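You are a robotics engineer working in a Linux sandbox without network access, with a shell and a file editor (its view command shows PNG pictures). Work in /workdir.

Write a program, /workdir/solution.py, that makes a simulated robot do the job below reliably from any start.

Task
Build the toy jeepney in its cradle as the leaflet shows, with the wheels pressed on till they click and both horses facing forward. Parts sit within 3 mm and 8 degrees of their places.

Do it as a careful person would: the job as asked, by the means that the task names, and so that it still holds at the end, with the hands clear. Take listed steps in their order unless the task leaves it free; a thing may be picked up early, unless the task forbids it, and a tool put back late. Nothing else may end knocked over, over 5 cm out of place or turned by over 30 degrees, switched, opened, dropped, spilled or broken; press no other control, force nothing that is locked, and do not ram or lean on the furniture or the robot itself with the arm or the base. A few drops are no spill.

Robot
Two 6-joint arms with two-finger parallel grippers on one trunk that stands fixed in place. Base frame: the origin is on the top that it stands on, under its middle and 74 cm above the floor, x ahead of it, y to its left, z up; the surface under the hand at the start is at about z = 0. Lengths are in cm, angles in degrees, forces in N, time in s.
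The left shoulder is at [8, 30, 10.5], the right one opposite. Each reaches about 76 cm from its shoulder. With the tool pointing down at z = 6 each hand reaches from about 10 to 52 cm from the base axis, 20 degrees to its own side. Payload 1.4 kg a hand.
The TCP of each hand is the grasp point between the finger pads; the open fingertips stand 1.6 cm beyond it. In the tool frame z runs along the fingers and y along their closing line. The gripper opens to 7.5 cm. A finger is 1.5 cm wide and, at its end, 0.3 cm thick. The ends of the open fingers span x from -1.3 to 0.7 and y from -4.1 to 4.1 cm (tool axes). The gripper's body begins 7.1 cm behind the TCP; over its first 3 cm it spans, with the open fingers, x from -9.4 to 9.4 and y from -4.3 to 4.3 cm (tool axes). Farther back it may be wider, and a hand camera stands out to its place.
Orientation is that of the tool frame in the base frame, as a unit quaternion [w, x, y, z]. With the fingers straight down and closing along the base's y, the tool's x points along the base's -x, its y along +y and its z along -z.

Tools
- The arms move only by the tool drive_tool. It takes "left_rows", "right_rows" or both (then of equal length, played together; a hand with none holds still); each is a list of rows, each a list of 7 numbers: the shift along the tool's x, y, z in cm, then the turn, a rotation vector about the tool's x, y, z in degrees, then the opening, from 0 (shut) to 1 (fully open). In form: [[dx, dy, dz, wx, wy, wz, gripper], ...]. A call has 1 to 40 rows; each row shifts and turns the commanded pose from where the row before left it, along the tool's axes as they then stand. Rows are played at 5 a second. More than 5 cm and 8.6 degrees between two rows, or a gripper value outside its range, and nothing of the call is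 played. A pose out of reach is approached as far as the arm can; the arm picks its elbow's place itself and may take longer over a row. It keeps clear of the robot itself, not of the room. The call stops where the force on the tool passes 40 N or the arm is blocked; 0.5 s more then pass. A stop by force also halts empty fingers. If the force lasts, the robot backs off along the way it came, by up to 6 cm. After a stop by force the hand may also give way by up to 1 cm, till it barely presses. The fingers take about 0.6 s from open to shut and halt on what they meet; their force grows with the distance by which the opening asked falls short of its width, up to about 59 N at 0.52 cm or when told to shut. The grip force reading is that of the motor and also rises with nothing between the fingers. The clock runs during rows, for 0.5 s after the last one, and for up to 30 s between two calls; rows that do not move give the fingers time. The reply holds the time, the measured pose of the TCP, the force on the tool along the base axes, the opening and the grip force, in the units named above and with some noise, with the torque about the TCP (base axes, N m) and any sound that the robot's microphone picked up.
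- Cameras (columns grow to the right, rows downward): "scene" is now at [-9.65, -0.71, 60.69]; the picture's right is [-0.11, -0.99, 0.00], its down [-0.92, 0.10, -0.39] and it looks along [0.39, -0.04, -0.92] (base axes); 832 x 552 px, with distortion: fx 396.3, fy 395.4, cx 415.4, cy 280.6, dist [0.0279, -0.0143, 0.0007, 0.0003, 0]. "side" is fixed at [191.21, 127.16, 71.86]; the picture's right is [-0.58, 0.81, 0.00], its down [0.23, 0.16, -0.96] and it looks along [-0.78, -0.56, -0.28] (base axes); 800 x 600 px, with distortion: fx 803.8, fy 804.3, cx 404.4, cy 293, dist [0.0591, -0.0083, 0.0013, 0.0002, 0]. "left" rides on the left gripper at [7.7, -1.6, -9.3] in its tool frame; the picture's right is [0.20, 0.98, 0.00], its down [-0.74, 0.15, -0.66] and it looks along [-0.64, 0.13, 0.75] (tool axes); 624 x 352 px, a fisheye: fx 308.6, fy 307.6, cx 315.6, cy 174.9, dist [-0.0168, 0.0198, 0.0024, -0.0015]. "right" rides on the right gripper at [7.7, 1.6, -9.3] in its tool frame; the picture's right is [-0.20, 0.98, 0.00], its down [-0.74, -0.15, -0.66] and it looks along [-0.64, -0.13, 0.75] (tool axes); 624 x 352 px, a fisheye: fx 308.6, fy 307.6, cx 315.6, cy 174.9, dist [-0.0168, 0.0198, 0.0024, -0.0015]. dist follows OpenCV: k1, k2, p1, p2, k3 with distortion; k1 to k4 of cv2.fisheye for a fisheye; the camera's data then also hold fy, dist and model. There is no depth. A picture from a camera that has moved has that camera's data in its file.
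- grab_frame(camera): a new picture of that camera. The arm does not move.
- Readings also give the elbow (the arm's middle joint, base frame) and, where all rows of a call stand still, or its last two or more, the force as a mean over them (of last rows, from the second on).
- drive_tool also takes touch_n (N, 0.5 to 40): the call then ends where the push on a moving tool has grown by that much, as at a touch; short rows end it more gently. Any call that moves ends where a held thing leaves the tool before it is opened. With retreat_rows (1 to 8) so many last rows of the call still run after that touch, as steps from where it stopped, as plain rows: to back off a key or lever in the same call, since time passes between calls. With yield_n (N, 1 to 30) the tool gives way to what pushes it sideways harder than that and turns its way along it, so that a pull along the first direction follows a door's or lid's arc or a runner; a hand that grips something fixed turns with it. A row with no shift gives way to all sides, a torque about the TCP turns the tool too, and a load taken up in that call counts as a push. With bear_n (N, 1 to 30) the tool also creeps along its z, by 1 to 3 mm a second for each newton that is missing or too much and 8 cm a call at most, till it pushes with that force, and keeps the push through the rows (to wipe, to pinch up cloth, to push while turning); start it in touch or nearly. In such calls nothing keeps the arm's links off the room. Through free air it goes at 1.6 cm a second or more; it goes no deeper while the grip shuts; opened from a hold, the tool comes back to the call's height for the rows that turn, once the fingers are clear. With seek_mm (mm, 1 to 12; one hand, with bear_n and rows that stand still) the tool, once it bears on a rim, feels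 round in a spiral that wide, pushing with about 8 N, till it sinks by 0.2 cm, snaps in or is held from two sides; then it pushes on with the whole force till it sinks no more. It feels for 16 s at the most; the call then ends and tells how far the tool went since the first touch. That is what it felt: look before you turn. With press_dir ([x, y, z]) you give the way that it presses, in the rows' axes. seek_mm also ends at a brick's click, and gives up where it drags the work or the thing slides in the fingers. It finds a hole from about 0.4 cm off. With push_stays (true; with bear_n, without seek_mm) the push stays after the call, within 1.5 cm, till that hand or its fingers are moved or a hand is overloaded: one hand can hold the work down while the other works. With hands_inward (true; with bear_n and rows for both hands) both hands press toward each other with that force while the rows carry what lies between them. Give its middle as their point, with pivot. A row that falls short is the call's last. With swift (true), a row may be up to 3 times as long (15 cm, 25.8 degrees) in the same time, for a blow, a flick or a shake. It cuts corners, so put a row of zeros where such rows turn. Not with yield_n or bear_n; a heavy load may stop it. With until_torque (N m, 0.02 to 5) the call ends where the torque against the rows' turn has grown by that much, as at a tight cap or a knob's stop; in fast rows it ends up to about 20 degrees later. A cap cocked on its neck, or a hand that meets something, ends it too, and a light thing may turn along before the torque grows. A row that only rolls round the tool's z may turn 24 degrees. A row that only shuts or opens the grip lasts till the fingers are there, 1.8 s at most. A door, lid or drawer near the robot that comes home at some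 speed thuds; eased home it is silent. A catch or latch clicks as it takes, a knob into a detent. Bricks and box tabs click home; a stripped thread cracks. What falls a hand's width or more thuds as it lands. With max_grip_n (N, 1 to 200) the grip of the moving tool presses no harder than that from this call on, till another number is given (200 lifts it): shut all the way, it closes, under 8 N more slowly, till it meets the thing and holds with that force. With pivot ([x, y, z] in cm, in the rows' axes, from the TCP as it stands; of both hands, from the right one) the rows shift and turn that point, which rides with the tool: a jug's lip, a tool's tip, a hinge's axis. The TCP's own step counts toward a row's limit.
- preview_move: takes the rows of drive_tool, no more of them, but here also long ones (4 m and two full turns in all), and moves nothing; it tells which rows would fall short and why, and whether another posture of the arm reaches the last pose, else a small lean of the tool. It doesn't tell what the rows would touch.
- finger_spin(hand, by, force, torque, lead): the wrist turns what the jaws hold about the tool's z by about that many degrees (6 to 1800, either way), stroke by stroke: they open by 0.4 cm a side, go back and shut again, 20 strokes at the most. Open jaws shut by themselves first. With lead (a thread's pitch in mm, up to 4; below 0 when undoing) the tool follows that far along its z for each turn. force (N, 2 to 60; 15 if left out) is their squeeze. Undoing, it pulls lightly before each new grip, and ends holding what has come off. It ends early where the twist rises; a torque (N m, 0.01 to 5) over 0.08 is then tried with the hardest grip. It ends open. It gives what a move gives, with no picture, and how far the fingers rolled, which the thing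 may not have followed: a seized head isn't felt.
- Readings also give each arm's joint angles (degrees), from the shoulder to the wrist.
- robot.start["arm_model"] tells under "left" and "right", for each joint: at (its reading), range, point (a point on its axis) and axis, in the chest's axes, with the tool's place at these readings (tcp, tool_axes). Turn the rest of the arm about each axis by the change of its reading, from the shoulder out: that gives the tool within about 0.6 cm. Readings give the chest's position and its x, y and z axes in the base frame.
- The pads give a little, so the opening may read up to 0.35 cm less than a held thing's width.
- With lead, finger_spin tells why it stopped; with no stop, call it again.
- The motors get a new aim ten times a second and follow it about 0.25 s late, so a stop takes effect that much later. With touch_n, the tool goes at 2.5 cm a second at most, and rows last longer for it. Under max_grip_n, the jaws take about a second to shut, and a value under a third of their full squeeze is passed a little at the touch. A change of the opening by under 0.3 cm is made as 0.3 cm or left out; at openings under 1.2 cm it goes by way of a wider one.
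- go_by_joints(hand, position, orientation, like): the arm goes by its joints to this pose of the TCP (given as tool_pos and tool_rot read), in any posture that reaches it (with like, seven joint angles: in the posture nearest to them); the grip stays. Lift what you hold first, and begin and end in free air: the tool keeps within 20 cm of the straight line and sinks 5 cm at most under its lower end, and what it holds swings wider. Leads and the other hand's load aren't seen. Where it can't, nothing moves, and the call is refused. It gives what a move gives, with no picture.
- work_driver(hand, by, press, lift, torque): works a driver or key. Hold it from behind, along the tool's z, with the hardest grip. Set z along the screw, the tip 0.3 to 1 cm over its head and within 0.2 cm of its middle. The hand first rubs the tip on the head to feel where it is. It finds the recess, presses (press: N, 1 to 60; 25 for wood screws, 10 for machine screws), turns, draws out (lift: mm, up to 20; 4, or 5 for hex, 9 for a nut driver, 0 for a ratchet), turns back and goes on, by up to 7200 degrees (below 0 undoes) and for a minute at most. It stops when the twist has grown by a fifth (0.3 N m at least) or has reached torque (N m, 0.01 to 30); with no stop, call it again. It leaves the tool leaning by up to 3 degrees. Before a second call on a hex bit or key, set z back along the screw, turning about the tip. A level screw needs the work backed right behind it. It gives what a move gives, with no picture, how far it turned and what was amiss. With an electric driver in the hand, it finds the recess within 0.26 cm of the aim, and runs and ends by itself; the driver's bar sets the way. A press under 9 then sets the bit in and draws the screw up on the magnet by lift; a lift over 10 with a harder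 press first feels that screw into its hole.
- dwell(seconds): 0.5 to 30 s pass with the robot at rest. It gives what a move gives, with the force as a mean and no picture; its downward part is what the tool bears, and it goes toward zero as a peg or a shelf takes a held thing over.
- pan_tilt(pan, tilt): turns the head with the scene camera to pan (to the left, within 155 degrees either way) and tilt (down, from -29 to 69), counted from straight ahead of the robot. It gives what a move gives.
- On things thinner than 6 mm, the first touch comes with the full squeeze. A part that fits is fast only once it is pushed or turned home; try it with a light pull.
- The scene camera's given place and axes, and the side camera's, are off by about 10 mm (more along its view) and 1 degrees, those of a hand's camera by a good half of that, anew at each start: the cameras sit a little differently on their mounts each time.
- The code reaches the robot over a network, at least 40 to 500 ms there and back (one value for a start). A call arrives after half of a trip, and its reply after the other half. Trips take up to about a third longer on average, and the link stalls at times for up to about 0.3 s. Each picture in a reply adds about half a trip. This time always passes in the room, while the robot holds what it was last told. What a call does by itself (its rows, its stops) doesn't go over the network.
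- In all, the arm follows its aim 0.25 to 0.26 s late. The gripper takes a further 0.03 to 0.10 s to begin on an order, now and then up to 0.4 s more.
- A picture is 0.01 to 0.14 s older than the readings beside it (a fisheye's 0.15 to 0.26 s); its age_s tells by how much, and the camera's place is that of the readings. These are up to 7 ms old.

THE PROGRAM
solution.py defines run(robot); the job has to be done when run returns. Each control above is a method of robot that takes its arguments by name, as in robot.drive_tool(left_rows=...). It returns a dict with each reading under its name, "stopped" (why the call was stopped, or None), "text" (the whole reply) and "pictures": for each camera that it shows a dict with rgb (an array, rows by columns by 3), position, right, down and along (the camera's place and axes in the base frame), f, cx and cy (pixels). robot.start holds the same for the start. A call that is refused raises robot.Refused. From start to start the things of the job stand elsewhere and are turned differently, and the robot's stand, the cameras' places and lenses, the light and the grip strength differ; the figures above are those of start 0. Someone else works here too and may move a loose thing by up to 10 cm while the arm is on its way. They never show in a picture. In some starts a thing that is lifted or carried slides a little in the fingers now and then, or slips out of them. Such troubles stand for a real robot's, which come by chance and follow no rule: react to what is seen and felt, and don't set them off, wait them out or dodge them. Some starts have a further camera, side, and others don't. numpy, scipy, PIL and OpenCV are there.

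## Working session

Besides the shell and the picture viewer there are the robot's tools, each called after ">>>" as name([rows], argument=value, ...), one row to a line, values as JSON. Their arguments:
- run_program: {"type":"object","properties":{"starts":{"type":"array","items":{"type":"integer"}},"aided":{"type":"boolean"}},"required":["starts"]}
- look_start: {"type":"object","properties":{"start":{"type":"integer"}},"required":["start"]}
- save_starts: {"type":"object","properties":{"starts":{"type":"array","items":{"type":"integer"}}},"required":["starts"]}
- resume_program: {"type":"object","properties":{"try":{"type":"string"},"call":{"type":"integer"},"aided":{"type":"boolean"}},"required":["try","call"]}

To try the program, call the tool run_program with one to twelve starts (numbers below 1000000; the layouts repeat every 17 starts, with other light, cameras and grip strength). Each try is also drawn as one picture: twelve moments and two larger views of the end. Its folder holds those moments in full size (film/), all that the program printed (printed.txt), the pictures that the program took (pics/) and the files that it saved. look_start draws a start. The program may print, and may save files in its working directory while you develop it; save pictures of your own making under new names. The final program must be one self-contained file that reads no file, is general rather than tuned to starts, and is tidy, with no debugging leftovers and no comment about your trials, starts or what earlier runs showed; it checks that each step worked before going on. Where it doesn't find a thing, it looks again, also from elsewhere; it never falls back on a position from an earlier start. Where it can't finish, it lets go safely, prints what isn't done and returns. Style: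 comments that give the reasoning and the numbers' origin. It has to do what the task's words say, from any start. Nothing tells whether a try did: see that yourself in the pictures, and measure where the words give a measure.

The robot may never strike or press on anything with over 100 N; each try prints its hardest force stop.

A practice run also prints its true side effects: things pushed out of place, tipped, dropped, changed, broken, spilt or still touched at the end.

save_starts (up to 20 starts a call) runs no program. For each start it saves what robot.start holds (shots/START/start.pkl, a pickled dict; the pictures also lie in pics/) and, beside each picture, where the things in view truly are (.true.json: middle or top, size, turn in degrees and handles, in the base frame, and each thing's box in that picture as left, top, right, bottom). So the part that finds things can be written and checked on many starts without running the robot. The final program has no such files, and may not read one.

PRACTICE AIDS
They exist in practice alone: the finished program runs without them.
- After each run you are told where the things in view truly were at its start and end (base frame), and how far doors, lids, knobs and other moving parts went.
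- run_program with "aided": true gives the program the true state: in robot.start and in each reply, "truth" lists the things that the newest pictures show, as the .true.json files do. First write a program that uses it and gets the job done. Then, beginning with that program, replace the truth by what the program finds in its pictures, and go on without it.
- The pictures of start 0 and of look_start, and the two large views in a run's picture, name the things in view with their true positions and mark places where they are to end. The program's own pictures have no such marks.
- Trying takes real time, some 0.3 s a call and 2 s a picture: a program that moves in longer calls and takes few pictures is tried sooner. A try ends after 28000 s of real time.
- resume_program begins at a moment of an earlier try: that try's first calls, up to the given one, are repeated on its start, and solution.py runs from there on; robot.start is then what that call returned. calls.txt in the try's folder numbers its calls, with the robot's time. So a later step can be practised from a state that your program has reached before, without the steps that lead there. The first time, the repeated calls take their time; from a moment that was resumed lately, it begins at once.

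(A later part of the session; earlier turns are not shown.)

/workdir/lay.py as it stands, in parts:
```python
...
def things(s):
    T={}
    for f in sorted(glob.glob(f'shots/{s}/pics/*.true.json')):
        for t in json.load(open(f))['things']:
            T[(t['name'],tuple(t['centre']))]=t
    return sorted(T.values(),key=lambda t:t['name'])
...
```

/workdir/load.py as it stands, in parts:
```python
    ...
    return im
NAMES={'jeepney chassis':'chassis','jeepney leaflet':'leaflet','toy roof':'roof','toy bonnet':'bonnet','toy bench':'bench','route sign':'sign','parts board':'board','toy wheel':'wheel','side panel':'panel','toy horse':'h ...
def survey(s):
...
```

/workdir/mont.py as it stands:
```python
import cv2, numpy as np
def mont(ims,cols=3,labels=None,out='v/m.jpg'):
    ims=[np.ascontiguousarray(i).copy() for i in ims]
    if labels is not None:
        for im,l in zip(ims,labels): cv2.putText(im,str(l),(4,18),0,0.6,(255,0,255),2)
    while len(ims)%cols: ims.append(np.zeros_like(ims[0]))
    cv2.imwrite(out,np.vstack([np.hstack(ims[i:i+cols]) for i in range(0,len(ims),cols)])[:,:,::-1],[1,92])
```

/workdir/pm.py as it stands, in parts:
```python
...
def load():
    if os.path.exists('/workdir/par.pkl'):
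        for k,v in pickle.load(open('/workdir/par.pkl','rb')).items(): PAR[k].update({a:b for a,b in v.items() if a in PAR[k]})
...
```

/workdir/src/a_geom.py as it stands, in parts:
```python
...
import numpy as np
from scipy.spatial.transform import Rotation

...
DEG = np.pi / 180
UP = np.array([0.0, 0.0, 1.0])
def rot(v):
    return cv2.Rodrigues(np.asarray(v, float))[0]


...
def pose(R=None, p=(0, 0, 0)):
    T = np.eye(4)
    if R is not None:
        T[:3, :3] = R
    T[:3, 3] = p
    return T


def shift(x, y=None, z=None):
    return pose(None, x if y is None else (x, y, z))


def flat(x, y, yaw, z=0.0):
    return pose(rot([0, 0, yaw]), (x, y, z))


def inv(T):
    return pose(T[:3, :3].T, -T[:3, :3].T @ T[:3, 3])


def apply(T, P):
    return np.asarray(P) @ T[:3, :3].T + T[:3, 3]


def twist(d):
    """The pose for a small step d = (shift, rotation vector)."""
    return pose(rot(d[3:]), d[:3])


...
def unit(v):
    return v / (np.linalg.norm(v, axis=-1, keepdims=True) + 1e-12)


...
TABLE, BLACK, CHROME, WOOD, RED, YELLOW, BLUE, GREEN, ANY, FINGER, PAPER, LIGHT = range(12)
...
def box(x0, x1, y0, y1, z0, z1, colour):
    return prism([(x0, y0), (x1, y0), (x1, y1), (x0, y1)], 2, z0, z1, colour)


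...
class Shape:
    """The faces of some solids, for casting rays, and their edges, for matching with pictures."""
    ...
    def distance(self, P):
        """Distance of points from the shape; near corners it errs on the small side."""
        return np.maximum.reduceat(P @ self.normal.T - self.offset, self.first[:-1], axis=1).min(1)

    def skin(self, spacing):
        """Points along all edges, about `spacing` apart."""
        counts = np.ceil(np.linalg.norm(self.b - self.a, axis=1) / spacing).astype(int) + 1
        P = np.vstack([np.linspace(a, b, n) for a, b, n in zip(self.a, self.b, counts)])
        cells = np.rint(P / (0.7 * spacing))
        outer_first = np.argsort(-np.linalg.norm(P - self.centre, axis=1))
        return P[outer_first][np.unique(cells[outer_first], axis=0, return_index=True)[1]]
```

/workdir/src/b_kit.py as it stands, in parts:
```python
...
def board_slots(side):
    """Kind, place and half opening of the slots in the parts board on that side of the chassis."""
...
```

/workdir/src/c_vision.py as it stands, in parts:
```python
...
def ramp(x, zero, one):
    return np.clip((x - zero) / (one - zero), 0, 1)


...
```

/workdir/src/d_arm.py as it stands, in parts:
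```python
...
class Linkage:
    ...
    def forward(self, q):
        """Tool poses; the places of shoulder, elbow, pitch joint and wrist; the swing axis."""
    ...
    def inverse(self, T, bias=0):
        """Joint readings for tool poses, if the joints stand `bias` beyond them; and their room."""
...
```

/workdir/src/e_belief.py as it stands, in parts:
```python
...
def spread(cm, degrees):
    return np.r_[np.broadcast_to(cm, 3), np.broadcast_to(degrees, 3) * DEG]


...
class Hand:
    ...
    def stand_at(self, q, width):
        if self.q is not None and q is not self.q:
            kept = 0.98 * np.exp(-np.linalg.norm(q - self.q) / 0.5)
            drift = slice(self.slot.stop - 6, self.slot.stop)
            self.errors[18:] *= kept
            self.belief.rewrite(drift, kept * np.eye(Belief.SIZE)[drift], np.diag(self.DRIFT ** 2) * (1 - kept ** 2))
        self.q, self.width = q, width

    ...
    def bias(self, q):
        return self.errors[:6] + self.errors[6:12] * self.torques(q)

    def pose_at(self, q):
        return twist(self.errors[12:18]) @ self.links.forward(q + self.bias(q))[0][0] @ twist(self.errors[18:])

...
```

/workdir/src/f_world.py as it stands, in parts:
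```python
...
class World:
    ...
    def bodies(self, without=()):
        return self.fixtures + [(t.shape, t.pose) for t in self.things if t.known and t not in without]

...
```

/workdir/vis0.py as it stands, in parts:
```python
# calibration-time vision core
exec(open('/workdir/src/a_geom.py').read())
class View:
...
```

```bash
cd /workdir
cat > src/g_plan.py <<'E'


# ----------------------------------------------------------------------------------------------
# Room to move. The arm is a set of balls, and paths are sought among postures that keep clear.
# ----------------------------------------------------------------------------------------------
OPEN = 7.5
PAD = np.array([-0.1, 0, 0.9])      # the point between the pads, near their tips, that goes on a part
FAR = 4.0                           # clearances beyond this are of no interest
# The leaflet stands at the table's back edge; the wall rises there.
WALL_BEHIND = Shape([box(11, 60, -150, 150, 0, 100, ANY)])


@functools.lru_cache(maxsize=64)
def hand_balls(width, camera_side):
    """Rows of (x, y, z, radius) in the tool frame. The farther from the tips, the more to spare."""
    balls = []
    for z in (1.45, 1.05, 0.6, 0.1, -0.5, -1.2, -2.0, -3.0, -4.2):
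        back, inner, outer = (np.interp(-z, (-1.6, 1.04, 4.7), v)
                              for v in ((-0.68, -2.92, -6.25), (0, 0.06, 0.3), (0.29, 0.73, 2.25)))
        r = (outer - inner) / 2
        balls += [(x, s * (width / 2 + inner + r), z, r + 0.04 * (1.45 - z)) for s in SIDES
                  for x in np.linspace(back + r, 0.54 - r, 3)]
    slides = max(4.3, width / 2 + 2.6) - 1.2
    balls += [(x, y, -7.0, 1.8) for x in (-8.1, -5.5, -3, -0.5) for y in np.linspace(-slides, slides, 4)]
    balls += [(x, y, -8.6, 1.8) for x in (-8.1, -0.5) for y in (-3.1, 0, 3.1)]
    balls += [(-4.4, 0, z, 3.6) for z in (-11, -14, -17, -20)]
    balls += [(x, camera_side * (x + 1.5) / 5.8, -12.1 + 0.23 * x, 1.0) for x in (0.5, 2.3, 4.1, 5.9)]
    return np.array(balls + [(8.4, camera_side * 1.7, -10.2, 2.0)])


def arm_balls(hand, q, width, load=None):
    """Centres (postures x balls x 3) and radii of the whole arm; `load` is points in the tool frame."""
    T, joints, swing_axis = hand.links.forward(q + hand.bias(hand.q))
    balls = hand_balls(round(width, 1), np.sign(hand.camera.local[1, 3]))
    if load is not None:
        balls = np.vstack([balls, np.c_[load, np.zeros(len(load))]])
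    centres = [balls[:, :3] @ T[:, :3, :3].transpose(0, 2, 1) + T[:, None, :3, 3],
               joints[:, 3:] + np.array([4, 7.5])[:, None] * swing_axis[:, None]]
    for link, shares in enumerate([(0.6, 0.8, 1), (0.2, 0.4, 0.6, 0.8, 1)]):
        centres.append(joints[:, link, None] + np.array(shares)[:, None] * np.diff(joints, axis=1)[:, link, None])
    return apply(twist(hand.errors[12:18]), np.concatenate(centres, 1)), np.r_[balls[:, 3], 3.8, 3.8, [5.0] * 8]


def gaps(P, radii, bodies):
    """How far balls stay from the table and the bodies."""
    gap = np.minimum(P[:, 2] - radii, FAR)
    lo, hi = P.min(0) - FAR - radii.max(), P.max(0) + FAR + radii.max()
    for shape, T in bodies:
        centre = apply(T, shape.centre)
        if (centre + shape.radius < lo).any() or (centre - shape.radius > hi).any():
            continue
        local = apply(inv(T), P)
        outside = np.abs(local - shape.centre) - (shape.hi.max(0) - shape.centre)
        near = np.flatnonzero(np.maximum(np.maximum(outside[:, 0], outside[:, 1]), outside[:, 2]) - radii < gap)
        for part in np.array_split(near, len(near) // 4000 + 1):
            gap[part] = np.minimum(gap[part], shape.distance(local[part]) - radii[part])
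    return gap


class Space:
    """Where one arm may go at this opening, with the thing that it holds, among the other things."""

    def __init__(self, world, hand, width, without=(), load=None):
        self.hand, self.width, self.load = hand, width, load
        held = [thing for thing in world.things if thing.known and thing.holder is hand]
        if held:
            self.load = apply(held[0].local, held[0].shape.skin)
        self.bodies = world.bodies([*without, *held])
        self.bodies += [(WALL_BEHIND, t.pose) for t in world.things if t.known and t.kind == "leaflet"]
        other = next(h for h in world.hands.values() if h is not hand)
        centres, radii = arm_balls(other, other.q[None], OPEN)
        self.other = cKDTree(centres[0, radii > 0.9])

    def clearance(self, q):
        centres, radii = arm_balls(self.hand, np.atleast_2d(q), self.width, self.load)
        gap = gaps(centres.reshape(-1, 3), np.tile(radii, len(centres)), self.bodies).reshape(len(centres), -1)
        big = radii > 0.9
        to_other = self.other.query(centres[:, big], distance_upper_bound=15)[0] - radii[big] - 5
        return np.minimum(gap.min(1), to_other.min(1))

    def solve(self, T):
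        """Joint readings and their room for true tool poses."""
        return self.hand.links.inverse(inv(twist(self.hand.errors[12:18])) @ T, self.hand.bias(self.hand.q))

    def exits(self, q):
        """Postures through which to leave q: raised, drawn back along the fingers, or folded up."""
        T = self.hand.pose_at(q)
        inward = unit((self.hand.links.foot - T[:3, 3]) * (1, 1, 0))
        poses = [shift(up * UP + back * inward) @ T for up in (2.5, 6, 11) for back in (0, up / 2)]
        poses += [T @ shift(0, 0, -back) for back in (4, 9)]
        raised, room = self.solve(np.array(poses))
        folded = [np.r_[q[0], np.array(arm) * DEG, 0, q[5]] for arm in ((0, 85, 78), (-20, 90, 80), (-37, 104, 82))]
        return [*raised[room > 0.02], *folded]

    def route(self, start, goal, margin=1.2):
        """Postures close together from start to goal, and their clearances; None if there is no way.
        Near either end, the margin shrinks to what that end has."""
        ends = np.array([start, goal])
        at_ends, places = self.clearance(ends), self.hand.links.forward(ends)[0][:, :3, 3]

        @functools.lru_cache(maxsize=None)
        def leg(i, j):
            q = np.linspace(nodes[i], nodes[j], int(cost[i, j] / 1.5) + 2)
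            away = np.linalg.norm(self.hand.links.forward(q)[0][:, None, :3, 3] - places, axis=2)
            need = np.minimum(margin, (at_ends - 0.1 + 0.2 * away).min(1))
            if self.hand.links.room(q).min() < min(0, self.hand.links.room(ends).min()) - 0.01:
                return None
            if (self.clearance(q[::4]) < need[::4]).any():
                return None
            clear = self.clearance(q)
            return (q, clear) if (clear >= need).all() else None

        nodes = np.array([start, goal, *self.exits(start), *self.exits(goal)])
        for extra in (0, 60):
            rng = np.random.default_rng(0)
            more = nodes[rng.integers(len(nodes), size=extra)] + rng.normal(0, 0.35, (extra, 6))
            nodes = np.vstack([nodes, more[self.hand.links.room(more) > 0.03]])
            nodes = np.vstack([ends, nodes[2:][self.clearance(nodes[2:]) > min(margin, at_ends.min())]])
            leg.cache_clear()
            cost = np.linalg.norm((nodes[:, None] - nodes) * (45, 45, 35, 25, 20, 15), axis=2) + 2
            while True:
                total, before = dijkstra(cost, indices=1, return_predecessors=True)
                if np.isinf(total[0]):
                    break
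                i, legs = 0, []
                while i != 1 and leg(i, before[i]):
                    legs.append(leg(i, before[i]))
                    i = before[i]
                if i == 1:
                    return [np.concatenate(part) for part in zip(*legs)]
                cost[i, before[i]] = cost[before[i], i] = np.inf
        return None


# ----------------------------------------------------------------------------------------------
# Grips. A grip is the tool's pose in a part's frame. Grips that differ only by a turn under
# which the part looks the same form a family: any member may take it and any other set it down.
# ----------------------------------------------------------------------------------------------
# Per kind: closing axis, width there, and pairs of (where the pads go, extra cost).
FACES = {
    "wheel": [(0, 4.36, [((0, 0.15, 0), 0)])],
    "bench": [(1, 1.5, [((0, 0, 1.65), 0), ((-2.2, 0, 1.65), 0.5), ((-4.2, 0, 1.65), 1.5)])],
    "bonnet": [(1, 5.46, [((0, 0, 2.2), 0), ((-2, 0, 2.3), 0.7), ((2, 0, 2.3), 0.7)])],
    "roof": [(1, 3.86, [((1.3, 0, 2.15), 0), ((-1.2, 0, 2.15), 0.3)])],
    "panel": [(1, 0.66, [((0, 0, 5.0), 0), ((-3.6, 0, 5.0), 0.6), ((-6.6, 0, 5.0), 1.5)])],
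    "windscreen": [(0, 0.66, [((0, 0, 5.0), 0), ((0, -2.3, 5.0), 0.6)]), (1, 6.06, [((0, 0, 4.6), 0.8)])],
    "sign": [(0, 0.66, [((0, 0, 1.7), 0)]), (1, 5.12, [((0, 0, 1.7), 0.8)])],
    "horse": [(1, 0.58, [((-0.05, 0, 1.95), 0), ((-0.9, 0, 2.6), 1.0)])],
}
STAND_OFF = 4.5     # cm along the fingers from which a grip is begun, and to which the hand leaves


def same_looking_turns(kind):
    if kind == "wheel":
        return [pose(rot([0, a, 0])) for a in np.arange(0, 360, 10) * DEG]
    return [np.eye(4)] + [flat(0, 0, np.pi)] * (kind in LOOK_ALIKE_TURNED)


class Grips:
    def __init__(self, kind):
        rows, shape = [], SHAPES[kind]
        for (axis, width, spots), sign in itertools.product(FACES[kind], SIDES):
            closing = sign * np.eye(3)[axis]
            down = np.c_[np.cross(closing, -UP), closing, -UP]
            balls = hand_balls(round(min(width + 0.6, OPEN), 1), 0)
            for (spot, cost), tilt in itertools.product(spots, np.arange(-170, 181, 10) * DEG):
                T = pose(down @ rot([0, tilt, 0]), spot) @ shift(-PAD)
                if (shape.distance(apply(T, balls[:, :3])) > balls[:, 3] - 0.05).all():
                    family = len(rows)
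                    rows += [(turn @ T, width, cost, family) for turn in same_looking_turns(kind)]
        self.pose, self.width, self.cost, self.family = map(np.array, zip(*rows))


grips_of = functools.lru_cache(maxsize=None)(Grips)


def about_pad(degrees):
    return shift(PAD) @ pose(rot(np.array(degrees) * DEG)) @ shift(-PAD)


def grip_costs(world, hand, part, T, way_out, spare, without=(), skew=np.eye(4), only=None):
    """The cost of each grip on the part at pose T (inf: impossible). `way_out` is the shift that
    frees the part from its seat there, and `spare` what the fingers open beyond its width."""
    grips = grips_of(part.kind)
    X = T @ grips.pose @ skew
    stages = np.stack([X, X @ shift(0, 0, -STAND_OFF / 2), X @ shift(0, 0, -STAND_OFF), shift(way_out) @ X], 1)
    space = Space(world, hand, OPEN, [part, *without])
    q, room = space.solve(stages)
    q, room = q.reshape(-1, 4, 6), room.reshape(-1, 4).min(1)
    possible = (room > 1.5 * DEG) & (X[:, 2, 2] < -0.3) & (True if only is None else only)
    clear = np.full(len(X), -1.0)
    for width in np.unique(grips.width[possible]):
        i = np.flatnonzero(possible & (grips.width == width))
        space.width = min(width + spare, OPEN)
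        clear[i] = space.clearance(q[i, 0])
        i = i[clear[i] > 0]
        if len(i):
            clear[i] = np.minimum(clear[i], space.clearance(q[i, 1:].reshape(-1, 6)).reshape(-1, 3).min(1))
    lean = np.arccos(np.clip(-X[:, 2, 2], -1, 1))
    cost = grips.cost + 2 * lean ** 2 + 2 * ramp(room, 12 * DEG, 0) ** 2 + 2 * ramp(clear, 0.6, 0) ** 2
    return np.where(clear > 0, cost, np.inf)
E
python - <<'E'
s=open('/workdir/src/a_geom.py').read()
s=s.replace('from scipy.spatial.transform','from scipy.sparse.csgraph import dijkstra\nfrom scipy.spatial import cKDTree\nfrom scipy.spatial.transform')
s=s.replace('''    def skin(self, spacing):
        """Points along all edges, about `spacing` apart."""
''','''    @functools.cached_property
    def skin(self):
        """Points along all edges, about a centimetre apart."""
        spacing = 1.2
''')
open('/workdir/src/a_geom.py','w').write(s)
E
cat >> load.py <<'E'
def true_world(s):
    """World with true poses"""
    import lay
    start=pickle.load(open(f'/workdir/shots/{s}/start.pkl','rb')); tr={}
    for t in lay.things(s): tr[NAMES.get(t['name']),tuple(t['centre'])]=t
    for f in glob.glob(f'/workdir/runs/00[467]_start{s}/log.pkl'):
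        L=pickle.load(open(f,'rb'))
        for x in (L[1] if isinstance(L,tuple) else L):
            for t in x[-1].get('truth',[]): tr[NAMES.get(t['name']),tuple(t['centre'])]=t
    W=World(start); z=spread(.01,.01)
    for h,H in W.hands.items(): H.stand_at(np.radians([0,-20,90,80,0,0]),7.5)
    g=lambda k:[t for (kk,_),t in tr.items() if kk==k]
    t=g('chassis')[0]; C=flat(*t['centre'][:2],t['yaw']*DEG); W.add('chassis').put(None,C,z)
    for t in g('panel'):
        side=1 if apply(inv(C),t['centre'])[1]>0 else -1
        b=W.add('left board' if side>0 else 'right board'); b.put(None,flat(*t['centre'][:2],t['yaw']*DEG)@shift(4,-4*side,0),z)
        for k,T,_ in board_slots(side)[:5 if side>0 else 4]: W.add(k).put(b,T,z)
    for t in g('leaflet')[:1]: W.add('leaflet').put(None,flat(*t['centre'][:2],(t['yaw']+90)*DEG),z)
    if not g('leaflet'): W.add('leaflet').put(None,C@shift(24,0,0),z)
    for k in ('bench','bonnet','roof','sign'):
        for t in g(k): W.add(k).put(None,flat(*t['centre'][:2],t['yaw']*DEG,.8*(k=='sign' and s==5)),z)
    return W
E
cat > t7.py <<'E'
from load import *
SK=sorted([(a,0,b) for a in (0,-8,8,-16,16) for b in (0,-10,10,-20,20,-35,35)],key=lambda v:abs(v[0])*1.5+abs(v[2]))
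for s in map(int,sys.argv[1:]):
    W=true_world(s); C=W.things[0]; out=[]; t0=time.time()
    by=lambda k:sorted([t for t in W.things if t.kind==k],key=lambda t:(-apply(inv(C.pose),t.pose[:3,3])[1]>0,t.local[0,3]))
    bon,roof=by('bonnet')[0],by('roof')[0]
    steps=[(w,C,flat(x,sd*5.05,0 if sd>0 else np.pi,3),(0,sd*1.5,0)) for w,(sd,x) in zip(by('wheel'),itertools.product((1,-1),AXLES_X))]
    up=(0,0,1.5)
    steps+=[(b,C,shift(5.7,sd*1.95,4.8),up) for b,sd in zip(by('bench'),(1,-1))]+[(by('windscreen')[0],C,shift(-4.41,0,4.8),up),(bon,C,shift(-8.7,0,4.8),up)]
    steps+=[(b,C,shift(4.2,sd*3.54,4.8),up) for b,sd in zip(by('panel'),(1,-1))]+[(roof,C,shift(4.2,0,10.45),up),(by('sign')[0],roof,shift(-7.25,0,1.16),up)]
    steps+=[(b,bon,shift(-1.79,sd*1.6,3.31),up) for b,sd in zip(by('horse'),(1,-1))]
    for part,holder,T,way in steps:
        G=holder.pose@T; res=''; gr=grips_of(part.kind)
        best=None; pk=pl=False
        for h in W.hands.values():
            c2=grip_costs(W,h,part,G,holder.pose[:3,:3]@way,.7)
            fam=np.full(len(c2),np.inf); np.minimum.at(fam,gr.family,c2); pl|=np.isfinite(c2).any()
            for sk in SK:
                c1=grip_costs(W,h,part,part.pose,np.array([0,0,1.2]),1.2,skew=about_pad(sk))
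                if np.isfinite(c1).any() and not pk: pk=(h.name[0],sk[::2])
                c=c1+fam[gr.family]+(abs(sk[0])*1.5+abs(sk[2]))/5
                if np.isfinite(c).any():
                    if best is None or c.min()<best[0]: best=(c.min(),h.name[0],sk[::2])
                    break
        if best: res=best[1]+f'{best[0]:.0f}'+(str(best[2]) if any(best[2]) else '')
        else: res='['+('NOPICK' if not pk else f'pick{pk}')+('' if pl else ' NOPLACE')+']'
        out.append(part.kind[:4]+':'+res.replace(' ',''))
        part.put(holder,T,spread(.01,.01))
    print(s,round(time.time()-t0),' '.join(out),flush=True)
E
export OMP_NUM_THREADS=1 OPENBLAS_NUM_THREADS=1; (python t7.py 0 1 2 3 4 5 6 7 > o1.txt 2>&1 &  python t7.py 8 9 10 11 12 13 14 15 16 > o2.txt 2>&1; wait); cat o1.txt o2.txt
```

```text
0 20 whee:l0 whee:l2 whee:l1 whee:l1 benc:l3 benc:l7(-16,0) wind:l1 bonn:l2 pane:l0 pane:r1 roof:[pick('r',(0,0))] sign:l9(-8,-10) hors:l0 hors:r6(0,-20)
1 14 whee:l2 whee:l2 whee:l0 whee:l1 benc:l1 benc:l1 wind:l1 bonn:[pick('l',(0,0))] pane:l0 pane:l0 roof:l10(16,20) sign:l14(16,20) hors:l1 hors:l1
2 15 whee:l1 whee:l1 whee:l0 whee:l1 benc:l2 benc:[NOPICK] wind:l2 bonn:[pick('l',(-16,10))] pane:l1 pane:l0 roof:l1 sign:l4 hors:l3 hors:l1
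3 16 whee:l1 whee:[pick('l',(0,0))NOPLACE] whee:l0 whee:l1 benc:[NOPICK] benc:[NOPICK] wind:l3 bonn:l0 pane:l2 pane:l0 roof:[pick('l',(0,0))] sign:l2 hors:l15(16,-35) hors:l2
4 16 whee:l1 whee:l2 whee:l0 whee:l0 benc:l2 benc:l9(0,10) wind:l1 bonn:l8(0,20) pane:l2 pane:l0 roof:l0 sign:l3 hors:l3 hors:l1
5 15 whee:l1 whee:l1 whee:l0 whee:l0 benc:l1 benc:[pick('l',(16,-35))] wind:l1 bonn:[NOPICK] pane:l1 pane:l0 roof:l1 sign:l2 hors:l4(8,0) hors:l0
6 16 whee:l0 whee:l1 whee:l0 whee:l0 benc:l2 benc:l11(-8,-20) wind:l1 bonn:l2 pane:l0 pane:l0 roof:l0 sign:l3 hors:l1 hors:l0
7 11 whee:l0 whee:l0 whee:l0 whee:l1 benc:l1 benc:l3 wind:l0 bonn:l12(-8,20) pane:l0 pane:l0 roof:[pick('l',(-16,0))] sign:l7(0,10) hors:l0 hors:l0
8 13 whee:l1 whee:l2 whee:l0 whee:l1 benc:l4 benc:l6 wind:l4 bonn:l3(-8,0) pane:l1 pane:l0 roof:l4 sign:l3 hors:l9(8,-10) hors:l1
9 14 whee:l1 whee:l2 whee:l0 whee:l0 benc:l3 benc:l4 wind:l1 bonn:l12(8,-20) pane:l1 pane:l0 roof:l8(16,10) sign:l2 hors:l3 hors:l0
10 14 whee:l0 whee:l1 whee:l0 whee:l1 benc:l2 benc:l4 wind:l1 bonn:l2 pane:l0 pane:l0 roof:[pick('l',(0,0))] sign:l11(-16,0) hors:l1 hors:l1
11 17 whee:l1 whee:l1 whee:l0 whee:l0 benc:l8(16,0) benc:l9(8,0) wind:l1 bonn:l9(16,0) pane:l0 pane:l0 roof:l2 sign:l2 hors:l3 hors:l0
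12 15 whee:l0 whee:l1 whee:l0 whee:l0 benc:l1 benc:l2 wind:l1 bonn:l5(0,10) pane:l0 pane:l0 roof:l8(0,-35) sign:l3 hors:l2 hors:[pick('l',(0,0))NOPLACE]
13 14 whee:l1 whee:l1 whee:l0 whee:l0 benc:l6 benc:[NOPICK] wind:l0 bonn:[pick('l',(0,0))] pane:l3 pane:l0 roof:l1 sign:l1 hors:l2 hors:l0
14 20 whee:l0 whee:l1 whee:l0 whee:l1 benc:l1 benc:l18(16,-20) wind:r2 bonn:l8(0,-20) pane:l0 pane:l0 roof:[pick('l',(-8,35))] sign:r3 hors:l3 hors:r7(-8,-10)
15 14 whee:l1 whee:l1 whee:l0 whee:l0 benc:l1 benc:l13(-16,0) wind:l1 bonn:l8(-16,0) pane:l0 pane:l0 roof:l9(-8,-20) sign:l2 hors:l2 hors:l0
16 13 whee:l1 whee:l1 whee:l0 whee:l1 benc:l12(-8,10) benc:[NOPICK] wind:l3 bonn:l3 pane:l1 pane:l0 roof:[pick('l',(0,0))] sign:[NOPICK] hors:l7(0,-10) hors:l0
```

```bash
cd /workdir; ls; wc -l src/*.py
```

```text
__pycache__
cal1.pkl
cal1.py
cal2.py
cal3.pkl
cal3.py
crop.py
dev.py
gen1.py
gen2.py
kerr.py
kin.py
lay.py
load.py
mont.py
o1.txt
o2.txt
par.pkl
path1.pkl
path2.pkl
pics
pm.py
rect.py
runs
shots
solution.py
src
start0
t1.py
t2.py
t3.py
t4.py
t5.py
t6.py
t7.py
v
vis0.py
  166 src/a_geom.py
  132 src/b_kit.py
  236 src/c_vision.py
   69 src/d_arm.py
  143 src/e_belief.py
  142 src/f_world.py
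  201 src/g_plan.py
 1089 total
```

```bash
cd /workdir; cat src/a_geom.py src/b_kit.py
```

```text
import collections
import functools
import itertools

import cv2
import numpy as np
from scipy.sparse.csgraph import dijkstra
from scipy.spatial import cKDTree
from scipy.spatial.transform import Rotation

# ----------------------------------------------------------------------------------------------
# Poses are 4 x 4 matrices; lengths are in cm and angles in radians unless a name says degrees.
# ----------------------------------------------------------------------------------------------
DEG = np.pi / 180
UP = np.array([0.0, 0.0, 1.0])


def rot(v):
    return cv2.Rodrigues(np.asarray(v, float))[0]


def rotvec(R):
    return Rotation.from_matrix(R).as_rotvec()


def pose(R=None, p=(0, 0, 0)):
    T = np.eye(4)
    if R is not None:
        T[:3, :3] = R
    T[:3, 3] = p
    return T


def shift(x, y=None, z=None):
    return pose(None, x if y is None else (x, y, z))


def flat(x, y, yaw, z=0.0):
    return pose(rot([0, 0, yaw]), (x, y, z))


def inv(T):
    return pose(T[:3, :3].T, -T[:3, :3].T @ T[:3, 3])


def apply(T, P):
    return np.asarray(P) @ T[:3, :3].T + T[:3, 3]


def twist(d):
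    """The pose for a small step d = (shift, rotation vector)."""
    return pose(rot(d[3:]), d[:3])


def untwist(T):
    return np.r_[T[:3, 3], rotvec(T[:3, :3])]


def adjoint(T):
    """Turns a small step in T's own axes into the same step in the axes that T is given in."""
    R = T[:3, :3]
    return np.block([[R, np.cross(T[:3, 3], R.T).T], [np.zeros((3, 3)), R]])


def yaw_of(T):
    return np.arctan2(T[1, 0] - T[0, 1], T[0, 0] + T[1, 1])


def unit(v):
    return v / (np.linalg.norm(v, axis=-1, keepdims=True) + 1e-12)


# ----------------------------------------------------------------------------------------------
# Shapes: every thing is a union of convex solids, each with a colour class.
# ----------------------------------------------------------------------------------------------
TABLE, BLACK, CHROME, WOOD, RED, YELLOW, BLUE, GREEN, ANY, FINGER, PAPER, LIGHT = range(12)


def prism(outline, axis, lo, hi, colour, far=None, smooth=False):
    """An outline in the two other axes, drawn out along `axis`; `far` is its shape at `hi`."""
    rings = [np.insert(np.array(o, float), axis, v, axis=1)
             for o, v in ((outline, lo), (outline if far is None else far, hi))]
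    return rings[0], rings[1], colour, smooth


def box(x0, x1, y0, y1, z0, z1, colour):
    return prism([(x0, y0), (x1, y0), (x1, y1), (x0, y1)], 2, z0, z1, colour)


def rod(centre, radius, axis, lo, hi, colour, far=None, sides=12):
    a = (np.arange(sides) + 0.5) * 2 * np.pi / sides
    ring = np.c_[np.cos(a), np.sin(a)] / np.sqrt(np.cos(np.pi / sides))
    return prism(centre + radius * ring, axis, lo, hi, colour,
                 centre + (far or radius) * ring, smooth=True)


def socket(x, y, half_x, half_y, wall, z0, z1, colour):
    """Four walls round an opening of the given half sizes."""
    X, Y = half_x + wall, half_y + wall
    return [box(x - X, x + X, y + s * half_y, y + s * Y, z0, z1, colour) for s in (-1, 1)] + \
           [box(x + s * half_x, x + s * X, y - half_y, y + half_y, z0, z1, colour) for s in (-1, 1)]


def moved(solids, T):
    return [(apply(T, a), apply(T, b), *rest) for a, b, *rest in solids]


class Shape:
    """The faces of some solids, for casting rays, and their edges, for matching with pictures."""

    def __init__(self, solids):
        self.solids = solids
        normals, offsets, colours, first, edges = [], [], [], [], []
        for index, (a, b, colour, smooth) in enumerate(solids):
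            n, k = len(a), sum(map(len, normals))
            a1, b1 = np.roll(a, -1, 0), np.roll(b, -1, 0)
            N = unit(np.vstack([np.cross(b1 - a, b - a1), np.cross(a, a1).sum(0), np.cross(b, b1).sum(0)]))
            on = np.vstack([(a + a1 + b + b1) / 4, a.mean(0), b.mean(0)])
            N *= np.sign(((on - (a + b).mean(0) / 2) * N).sum(1))[:, None]
            normals.append(N)
            offsets.append((N * on).sum(1))
            colours += [colour] * (n + 2)
            first.append(k)
            for i in range(n):
                edges += [(a[i], a1[i], k + i, k + n, False, index), (b[i], b1[i], k + i, k + n + 1, False, index),
                          (a[i], b[i], k + i, k + (i - 1) % n, smooth, index)]
        self.normal, self.offset = np.vstack(normals), np.concatenate(offsets)
        self.colour, self.first = np.array(colours), np.array(first + [len(colours)])
        self.a, self.b, self.face1, self.face2, self.smooth, self.owner = map(np.array, zip(*edges))
        corners = [np.vstack(s[:2]) for s in solids]
        self.lo, self.hi = np.array([c.min(0) for c in corners]), np.array([c.max(0) for c in corners])
        self.centre = (self.lo.min(0) + self.hi.max(0)) / 2
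        self.radius = np.linalg.norm(self.hi.max(0) - self.centre)

    def cast(self, eye, rays):
        """Distance to the first face that each unit ray meets (inf for none), and that face."""
        depth, face = np.full(len(rays), np.inf), np.zeros(len(rays), int)
        step = 1 / (rays.T + 1e-12)
        near, far = np.zeros((len(self.lo), len(rays))), np.inf
        for k in range(3):
            t0, t1 = np.outer(self.lo[:, k] - eye[k], step[k]), np.outer(self.hi[:, k] - eye[k], step[k])
            near, far = np.maximum(near, np.minimum(t0, t1)), np.minimum(far, np.maximum(t0, t1))
        in_bounds = near <= far
        for s in np.flatnonzero(in_bounds.any(1)):
            i, f = np.flatnonzero(in_bounds[s]), slice(self.first[s], self.first[s + 1])
            slope = rays[i] @ self.normal[f].T + 1e-12
            t = (self.offset[f] - self.normal[f] @ eye) / slope
            entries = np.where(slope < 0, t, -np.inf)
            entry = entries.max(1)
            hit = (entry < np.where(slope > 0, t, np.inf).min(1)) & (entry > 0) & (entry < depth[i])
            depth[i[hit]], face[i[hit]] = entry[hit], entries[hit].argmax(1) + self.first[s]
        return depth, face

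    def distance(self, P):
        """Distance of points from the shape; near corners it errs on the small side."""
        return np.maximum.reduceat(P @ self.normal.T - self.offset, self.first[:-1], axis=1).min(1)

    def skin(self):
        """Points along all edges, about a centimetre apart."""
        spacing = 1.2
        counts = np.ceil(np.linalg.norm(self.b - self.a, axis=1) / spacing).astype(int) + 1
        P = np.vstack([np.linspace(a, b, n) for a, b, n in zip(self.a, self.b, counts)])
        cells = np.rint(P / (0.7 * spacing))
        outer_first = np.argsort(-np.linalg.norm(P - self.centre, axis=1))
        return P[outer_first][np.unique(cells[outer_first], axis=0, return_index=True)[1]]


# ----------------------------------------------------------------------------------------------
# The kit, as measured from close pictures. Each part's frame has the jeepney's front towards -x
# and z = 0 at its underside; a wheel's origin is its middle, with the hub towards +y.
# ----------------------------------------------------------------------------------------------
SIDES = (-1, 1)
DECK, RAIL_TOP, WALL = 4.78, 5.52, 0.22
AXLES_X, AXLE_Z, AXLE_TIP, COLLAR = (-8.9, 7.1), 3.0, 5.4, 4.33
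BOARD_TOP = 0.8


def chassis_solids():
    solids = [box(-12.5, 12.33, -4.21, 4.21, 3.7, DECK, BLACK),
              box(-13.31, -12.76, -4.4, 4.4, 3.41, 4.46, CHROME),      # bumper
              box(12.33, 13.41, -1.7, 1.7, 3.75, 3.95, CHROME),        # rear step
              box(-11.55, 11.37, -2.6, 2.6, 0, 1.94, WOOD),            # cradle
              box(-11.55, 11.37, -2.6, 2.6, 1.94, 3.7, ANY)]
    solids += socket(-4.41, 0, 0.48, 3.18, WALL, DECK, RAIL_TOP, CHROME)
    for s in SIDES:
        solids += socket(4.2, s * 3.54, 7.63, 0.47, WALL, DECK, RAIL_TOP, CHROME)
        for x in AXLES_X:
            solids += [box(x - 0.75, x + 0.75, s * 2.6, s * 4.2, 2.25, 3.7, BLACK),
                       rod((x, AXLE_Z), 0.59, 1, s * 4.2, s * COLLAR, CHROME),
                       rod((x, AXLE_Z), 0.28, 1, s * COLLAR, s * AXLE_TIP, CHROME, 0.24, 8)]
    for peg in [(2.2, 1.95), (2.2, -1.95), (9.2, 1.95), (9.2, -1.95), (-10.6, 0), (-6.8, 0)]:
        solids += [rod(peg, 0.29, 2, DECK, 5.39, WOOD, sides=10), rod(peg, 0.29, 2, 5.39, 5.62, WOOD, 0.18, 10)]
    return solids


def board_slots(side):
    """Kind, place and half opening of the slots in the parts board on that side of the chassis."""
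    def slot(kind, x, y, degrees, z, half):
        return kind, flat(x, side * y, degrees * DEG, z), half
    hub_out = 0 if side > 0 else 180
    return [slot("wheel", -8.5, -4.0, hub_out, 3.0, (1.76, 0.84)), slot("wheel", 0, -4.0, hub_out, 3.0, (1.76, 0.84)),
            slot("panel", -4.0, 4.0, 0, BOARD_TOP, (7.66, 0.49)),
            slot("horse", 9.55, 4.8, 90 * side, BOARD_TOP, (0.48, 1.04)),
            slot("windscreen", 9.5, -3.0, 0, BOARD_TOP, (0.5, 3.2))]


def board_solids(side):
    solids = [box(-12.42, 12.42, -6.43, 6.43, 0, BOARD_TOP, WOOD)]
    for _, T, half in board_slots(side):
        solids += socket(*T[:2, 3], *half, WALL, BOARD_TOP, 1.52, WOOD)
    return solids


def bonnet_solids():
    solids = [box(-3.47, 3.57, -2.73, 2.73, 0, 3.31, RED), box(-3.63, -3.47, -1.49, 1.49, 0.53, 2.9, ANY)]
    for s in SIDES:
        solids += [box(-2.86, 2.71, s * 2.73, s * 5.59, 0.78, 1.02, YELLOW),
                   rod((s * 2.16, 2.2), 0.47, 0, -3.75, -3.47, CHROME)]
        solids += socket(-1.79, s * 1.6, 1.02, 0.51, 0.2, 3.31, 4.02, CHROME)
    return solids


def roof_solids():
    solids = [box(-8.94, 8.94, -4.28, 4.28, 0.54, 1.16, BLUE), box(-2.61, 5.26, -1.93, 1.93, 1.16, 2.9, WOOD)]
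    solids += [box(x - 0.13, x + 0.13, -1.95, 1.95, 1.16, 2.92, BLACK) for x in (-0.9, 3.53)]
    solids += socket(-7.25, 0, 0.48, 2.8, WALL, 1.16, 1.76, CHROME)
    for s in SIDES:
        solids += [box(-8.59, 9.0, s * 4.04, s * 4.29, 0, 0.54, YELLOW),
                   box(-5.65, 8.29, s * 3.84, s * 4.15, 1.16, 1.63, CHROME)]
    return solids


def panel_solids():
    bands = [(0, 0.8, ANY), (0.8, 2.23, RED), (2.23, 2.55, YELLOW), (2.55, 3.18, CHROME), (5.47, 6.17, YELLOW)]
    return [box(-7.46, 7.46, -0.33, 0.33, *band) for band in bands] + \
           [box(x - 0.25, x + 0.25, -0.33, 0.33, 3.18, 5.47, CHROME) for x in (-7.21, -3.6, 0, 3.6, 7.21)]


def windscreen_solids():
    return [box(-0.33, 0.33, -3.03, 3.03, 0, 3.61, RED), box(-0.33, 0.33, -3.03, 3.03, 5.65, 6.15, RED),
            box(-0.1, 0.1, -2.7, 2.7, 3.61, 5.65, ANY)] + \
           [box(-0.33, 0.33, y - 0.18, y + 0.18, 3.61, 5.65, CHROME) for y in (-2.85, 0, 2.85)]


def horse_solids():
    outlines = [[(-1.05, 0.55), (-0.6, 0.55), (-0.6, 1.4), (-1.05, 1.4)],      # forelegs
                [(0.5, 0.55), (0.9, 0.55), (0.9, 1.4), (0.5, 1.4)],            # hind legs
                [(-1.05, 1.4), (0.9, 1.4), (0.9, 2.35), (-1.05, 2.35)],        # body
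                [(-1.05, 2.35), (-0.3, 2.35), (-0.9, 3.52), (-1.12, 2.8)],     # neck
                [(-1.7, 2.9), (-1.45, 2.6), (-1.12, 2.8), (-0.9, 3.52)],       # head
                [(0.9, 1.8), (1.38, 1.25), (1.42, 1.55), (0.9, 2.25)]]         # tail
    return [box(-0.9, 0.9, -0.38, 0.38, 0, 0.55, CHROME)] + [prism(o, 1, -0.29, 0.29, CHROME) for o in outlines]


SHAPES = {kind: Shape(solids) for kind, solids in {
    "chassis": chassis_solids(), "left board": board_solids(1), "right board": board_solids(-1),
    "bonnet": bonnet_solids(), "roof": roof_solids(), "panel": panel_solids(),
    "windscreen": windscreen_solids(), "horse": horse_solids(),
    "wheel": [rod((0, 0), 2.18, 1, -0.58, 0.58, BLACK, sides=24), rod((0, 0), 1.33, 1, 0.58, 0.62, YELLOW, sides=16),
              rod((0, 0), 0.79, 1, 0.62, 0.66, CHROME)],
    "bench": [box(-4.97, 4.97, -0.78, 0.78, 0, 1.23, WOOD), box(-4.91, 4.91, -0.74, 0.74, 1.23, 2.12, GREEN)],
    "sign": [box(-0.33, 0.33, -2.56, 2.56, 0, 2.59, YELLOW)],
    "leaflet": [prism([(-9.65, 0), (9.65, 0), (5.6, 26.5), (5.3, 26.5)], 1, -21, 21, PAPER)],
}.items()}


def stocked_board(side):
    """A board with the tall parts that both boards carry, which tell its ends apart."""
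    return Shape(board_solids(side) + [solid for kind, T, _ in board_slots(side)[:3]
                                       for solid in moved(SHAPES[kind].solids, T)])


def resting(kind, degrees):
    """The pose of a part that lies on the table over the origin, turned by this rotation vector."""
    shape, R = SHAPES[kind], rot(np.array(degrees) * DEG)
    middle = R @ shape.centre
    return pose(R, (-middle[0], -middle[1], -(shape.a @ R[2]).min()))


# The robot's own bodies that show in pictures: the fingers' slides, an arm's foot, the head's pole.
SLIDES = Shape([box(-9.0, 0.9, -5.5, 5.5, -9.0, -5.3, FINGER)])
FOOT = Shape([box(-3.8, 3.8, -10.2, 10.2, 0, 0.6, FINGER), rod((0, 0), 5.2, 2, 0.6, 14, FINGER)])
POLE = Shape([rod((0, 0), 4.6, 2, 0, 4.5, ANY), rod((0, 0), 3.4, 2, 4.5, 11, FINGER),
              prism([(-3, -2), (1.5, -2), (1.5, 2), (-3, 2)], 2, 11, 66, FINGER,
                    [(-17, -2), (-12, -2), (-12, 2), (-17, 2)])])


def hand_shape(width):
    """Both fingers in the tool frame: wedges with a straight front edge at +x."""
    sections = [(1.6, -0.68, 0, 0.29), (-1.04, -2.92, 0.06, 0.73), (-4.7, -6.25, 0.3, 2.25), (-6.6, -8.6, 0.3, 2.6)]
    solids = []
    for s in SIDES:
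        rings = [[(x, s * (width / 2 + y)) for x, y in ((0.54, inner), (0.54, outer), (back, outer), (back, inner))]
                 for _, back, inner, outer in sections]
        solids += [prism(rings[k], 2, sections[k][0], sections[k + 1][0], FINGER, rings[k + 1]) for k in range(3)]
    return Shape(solids)
```

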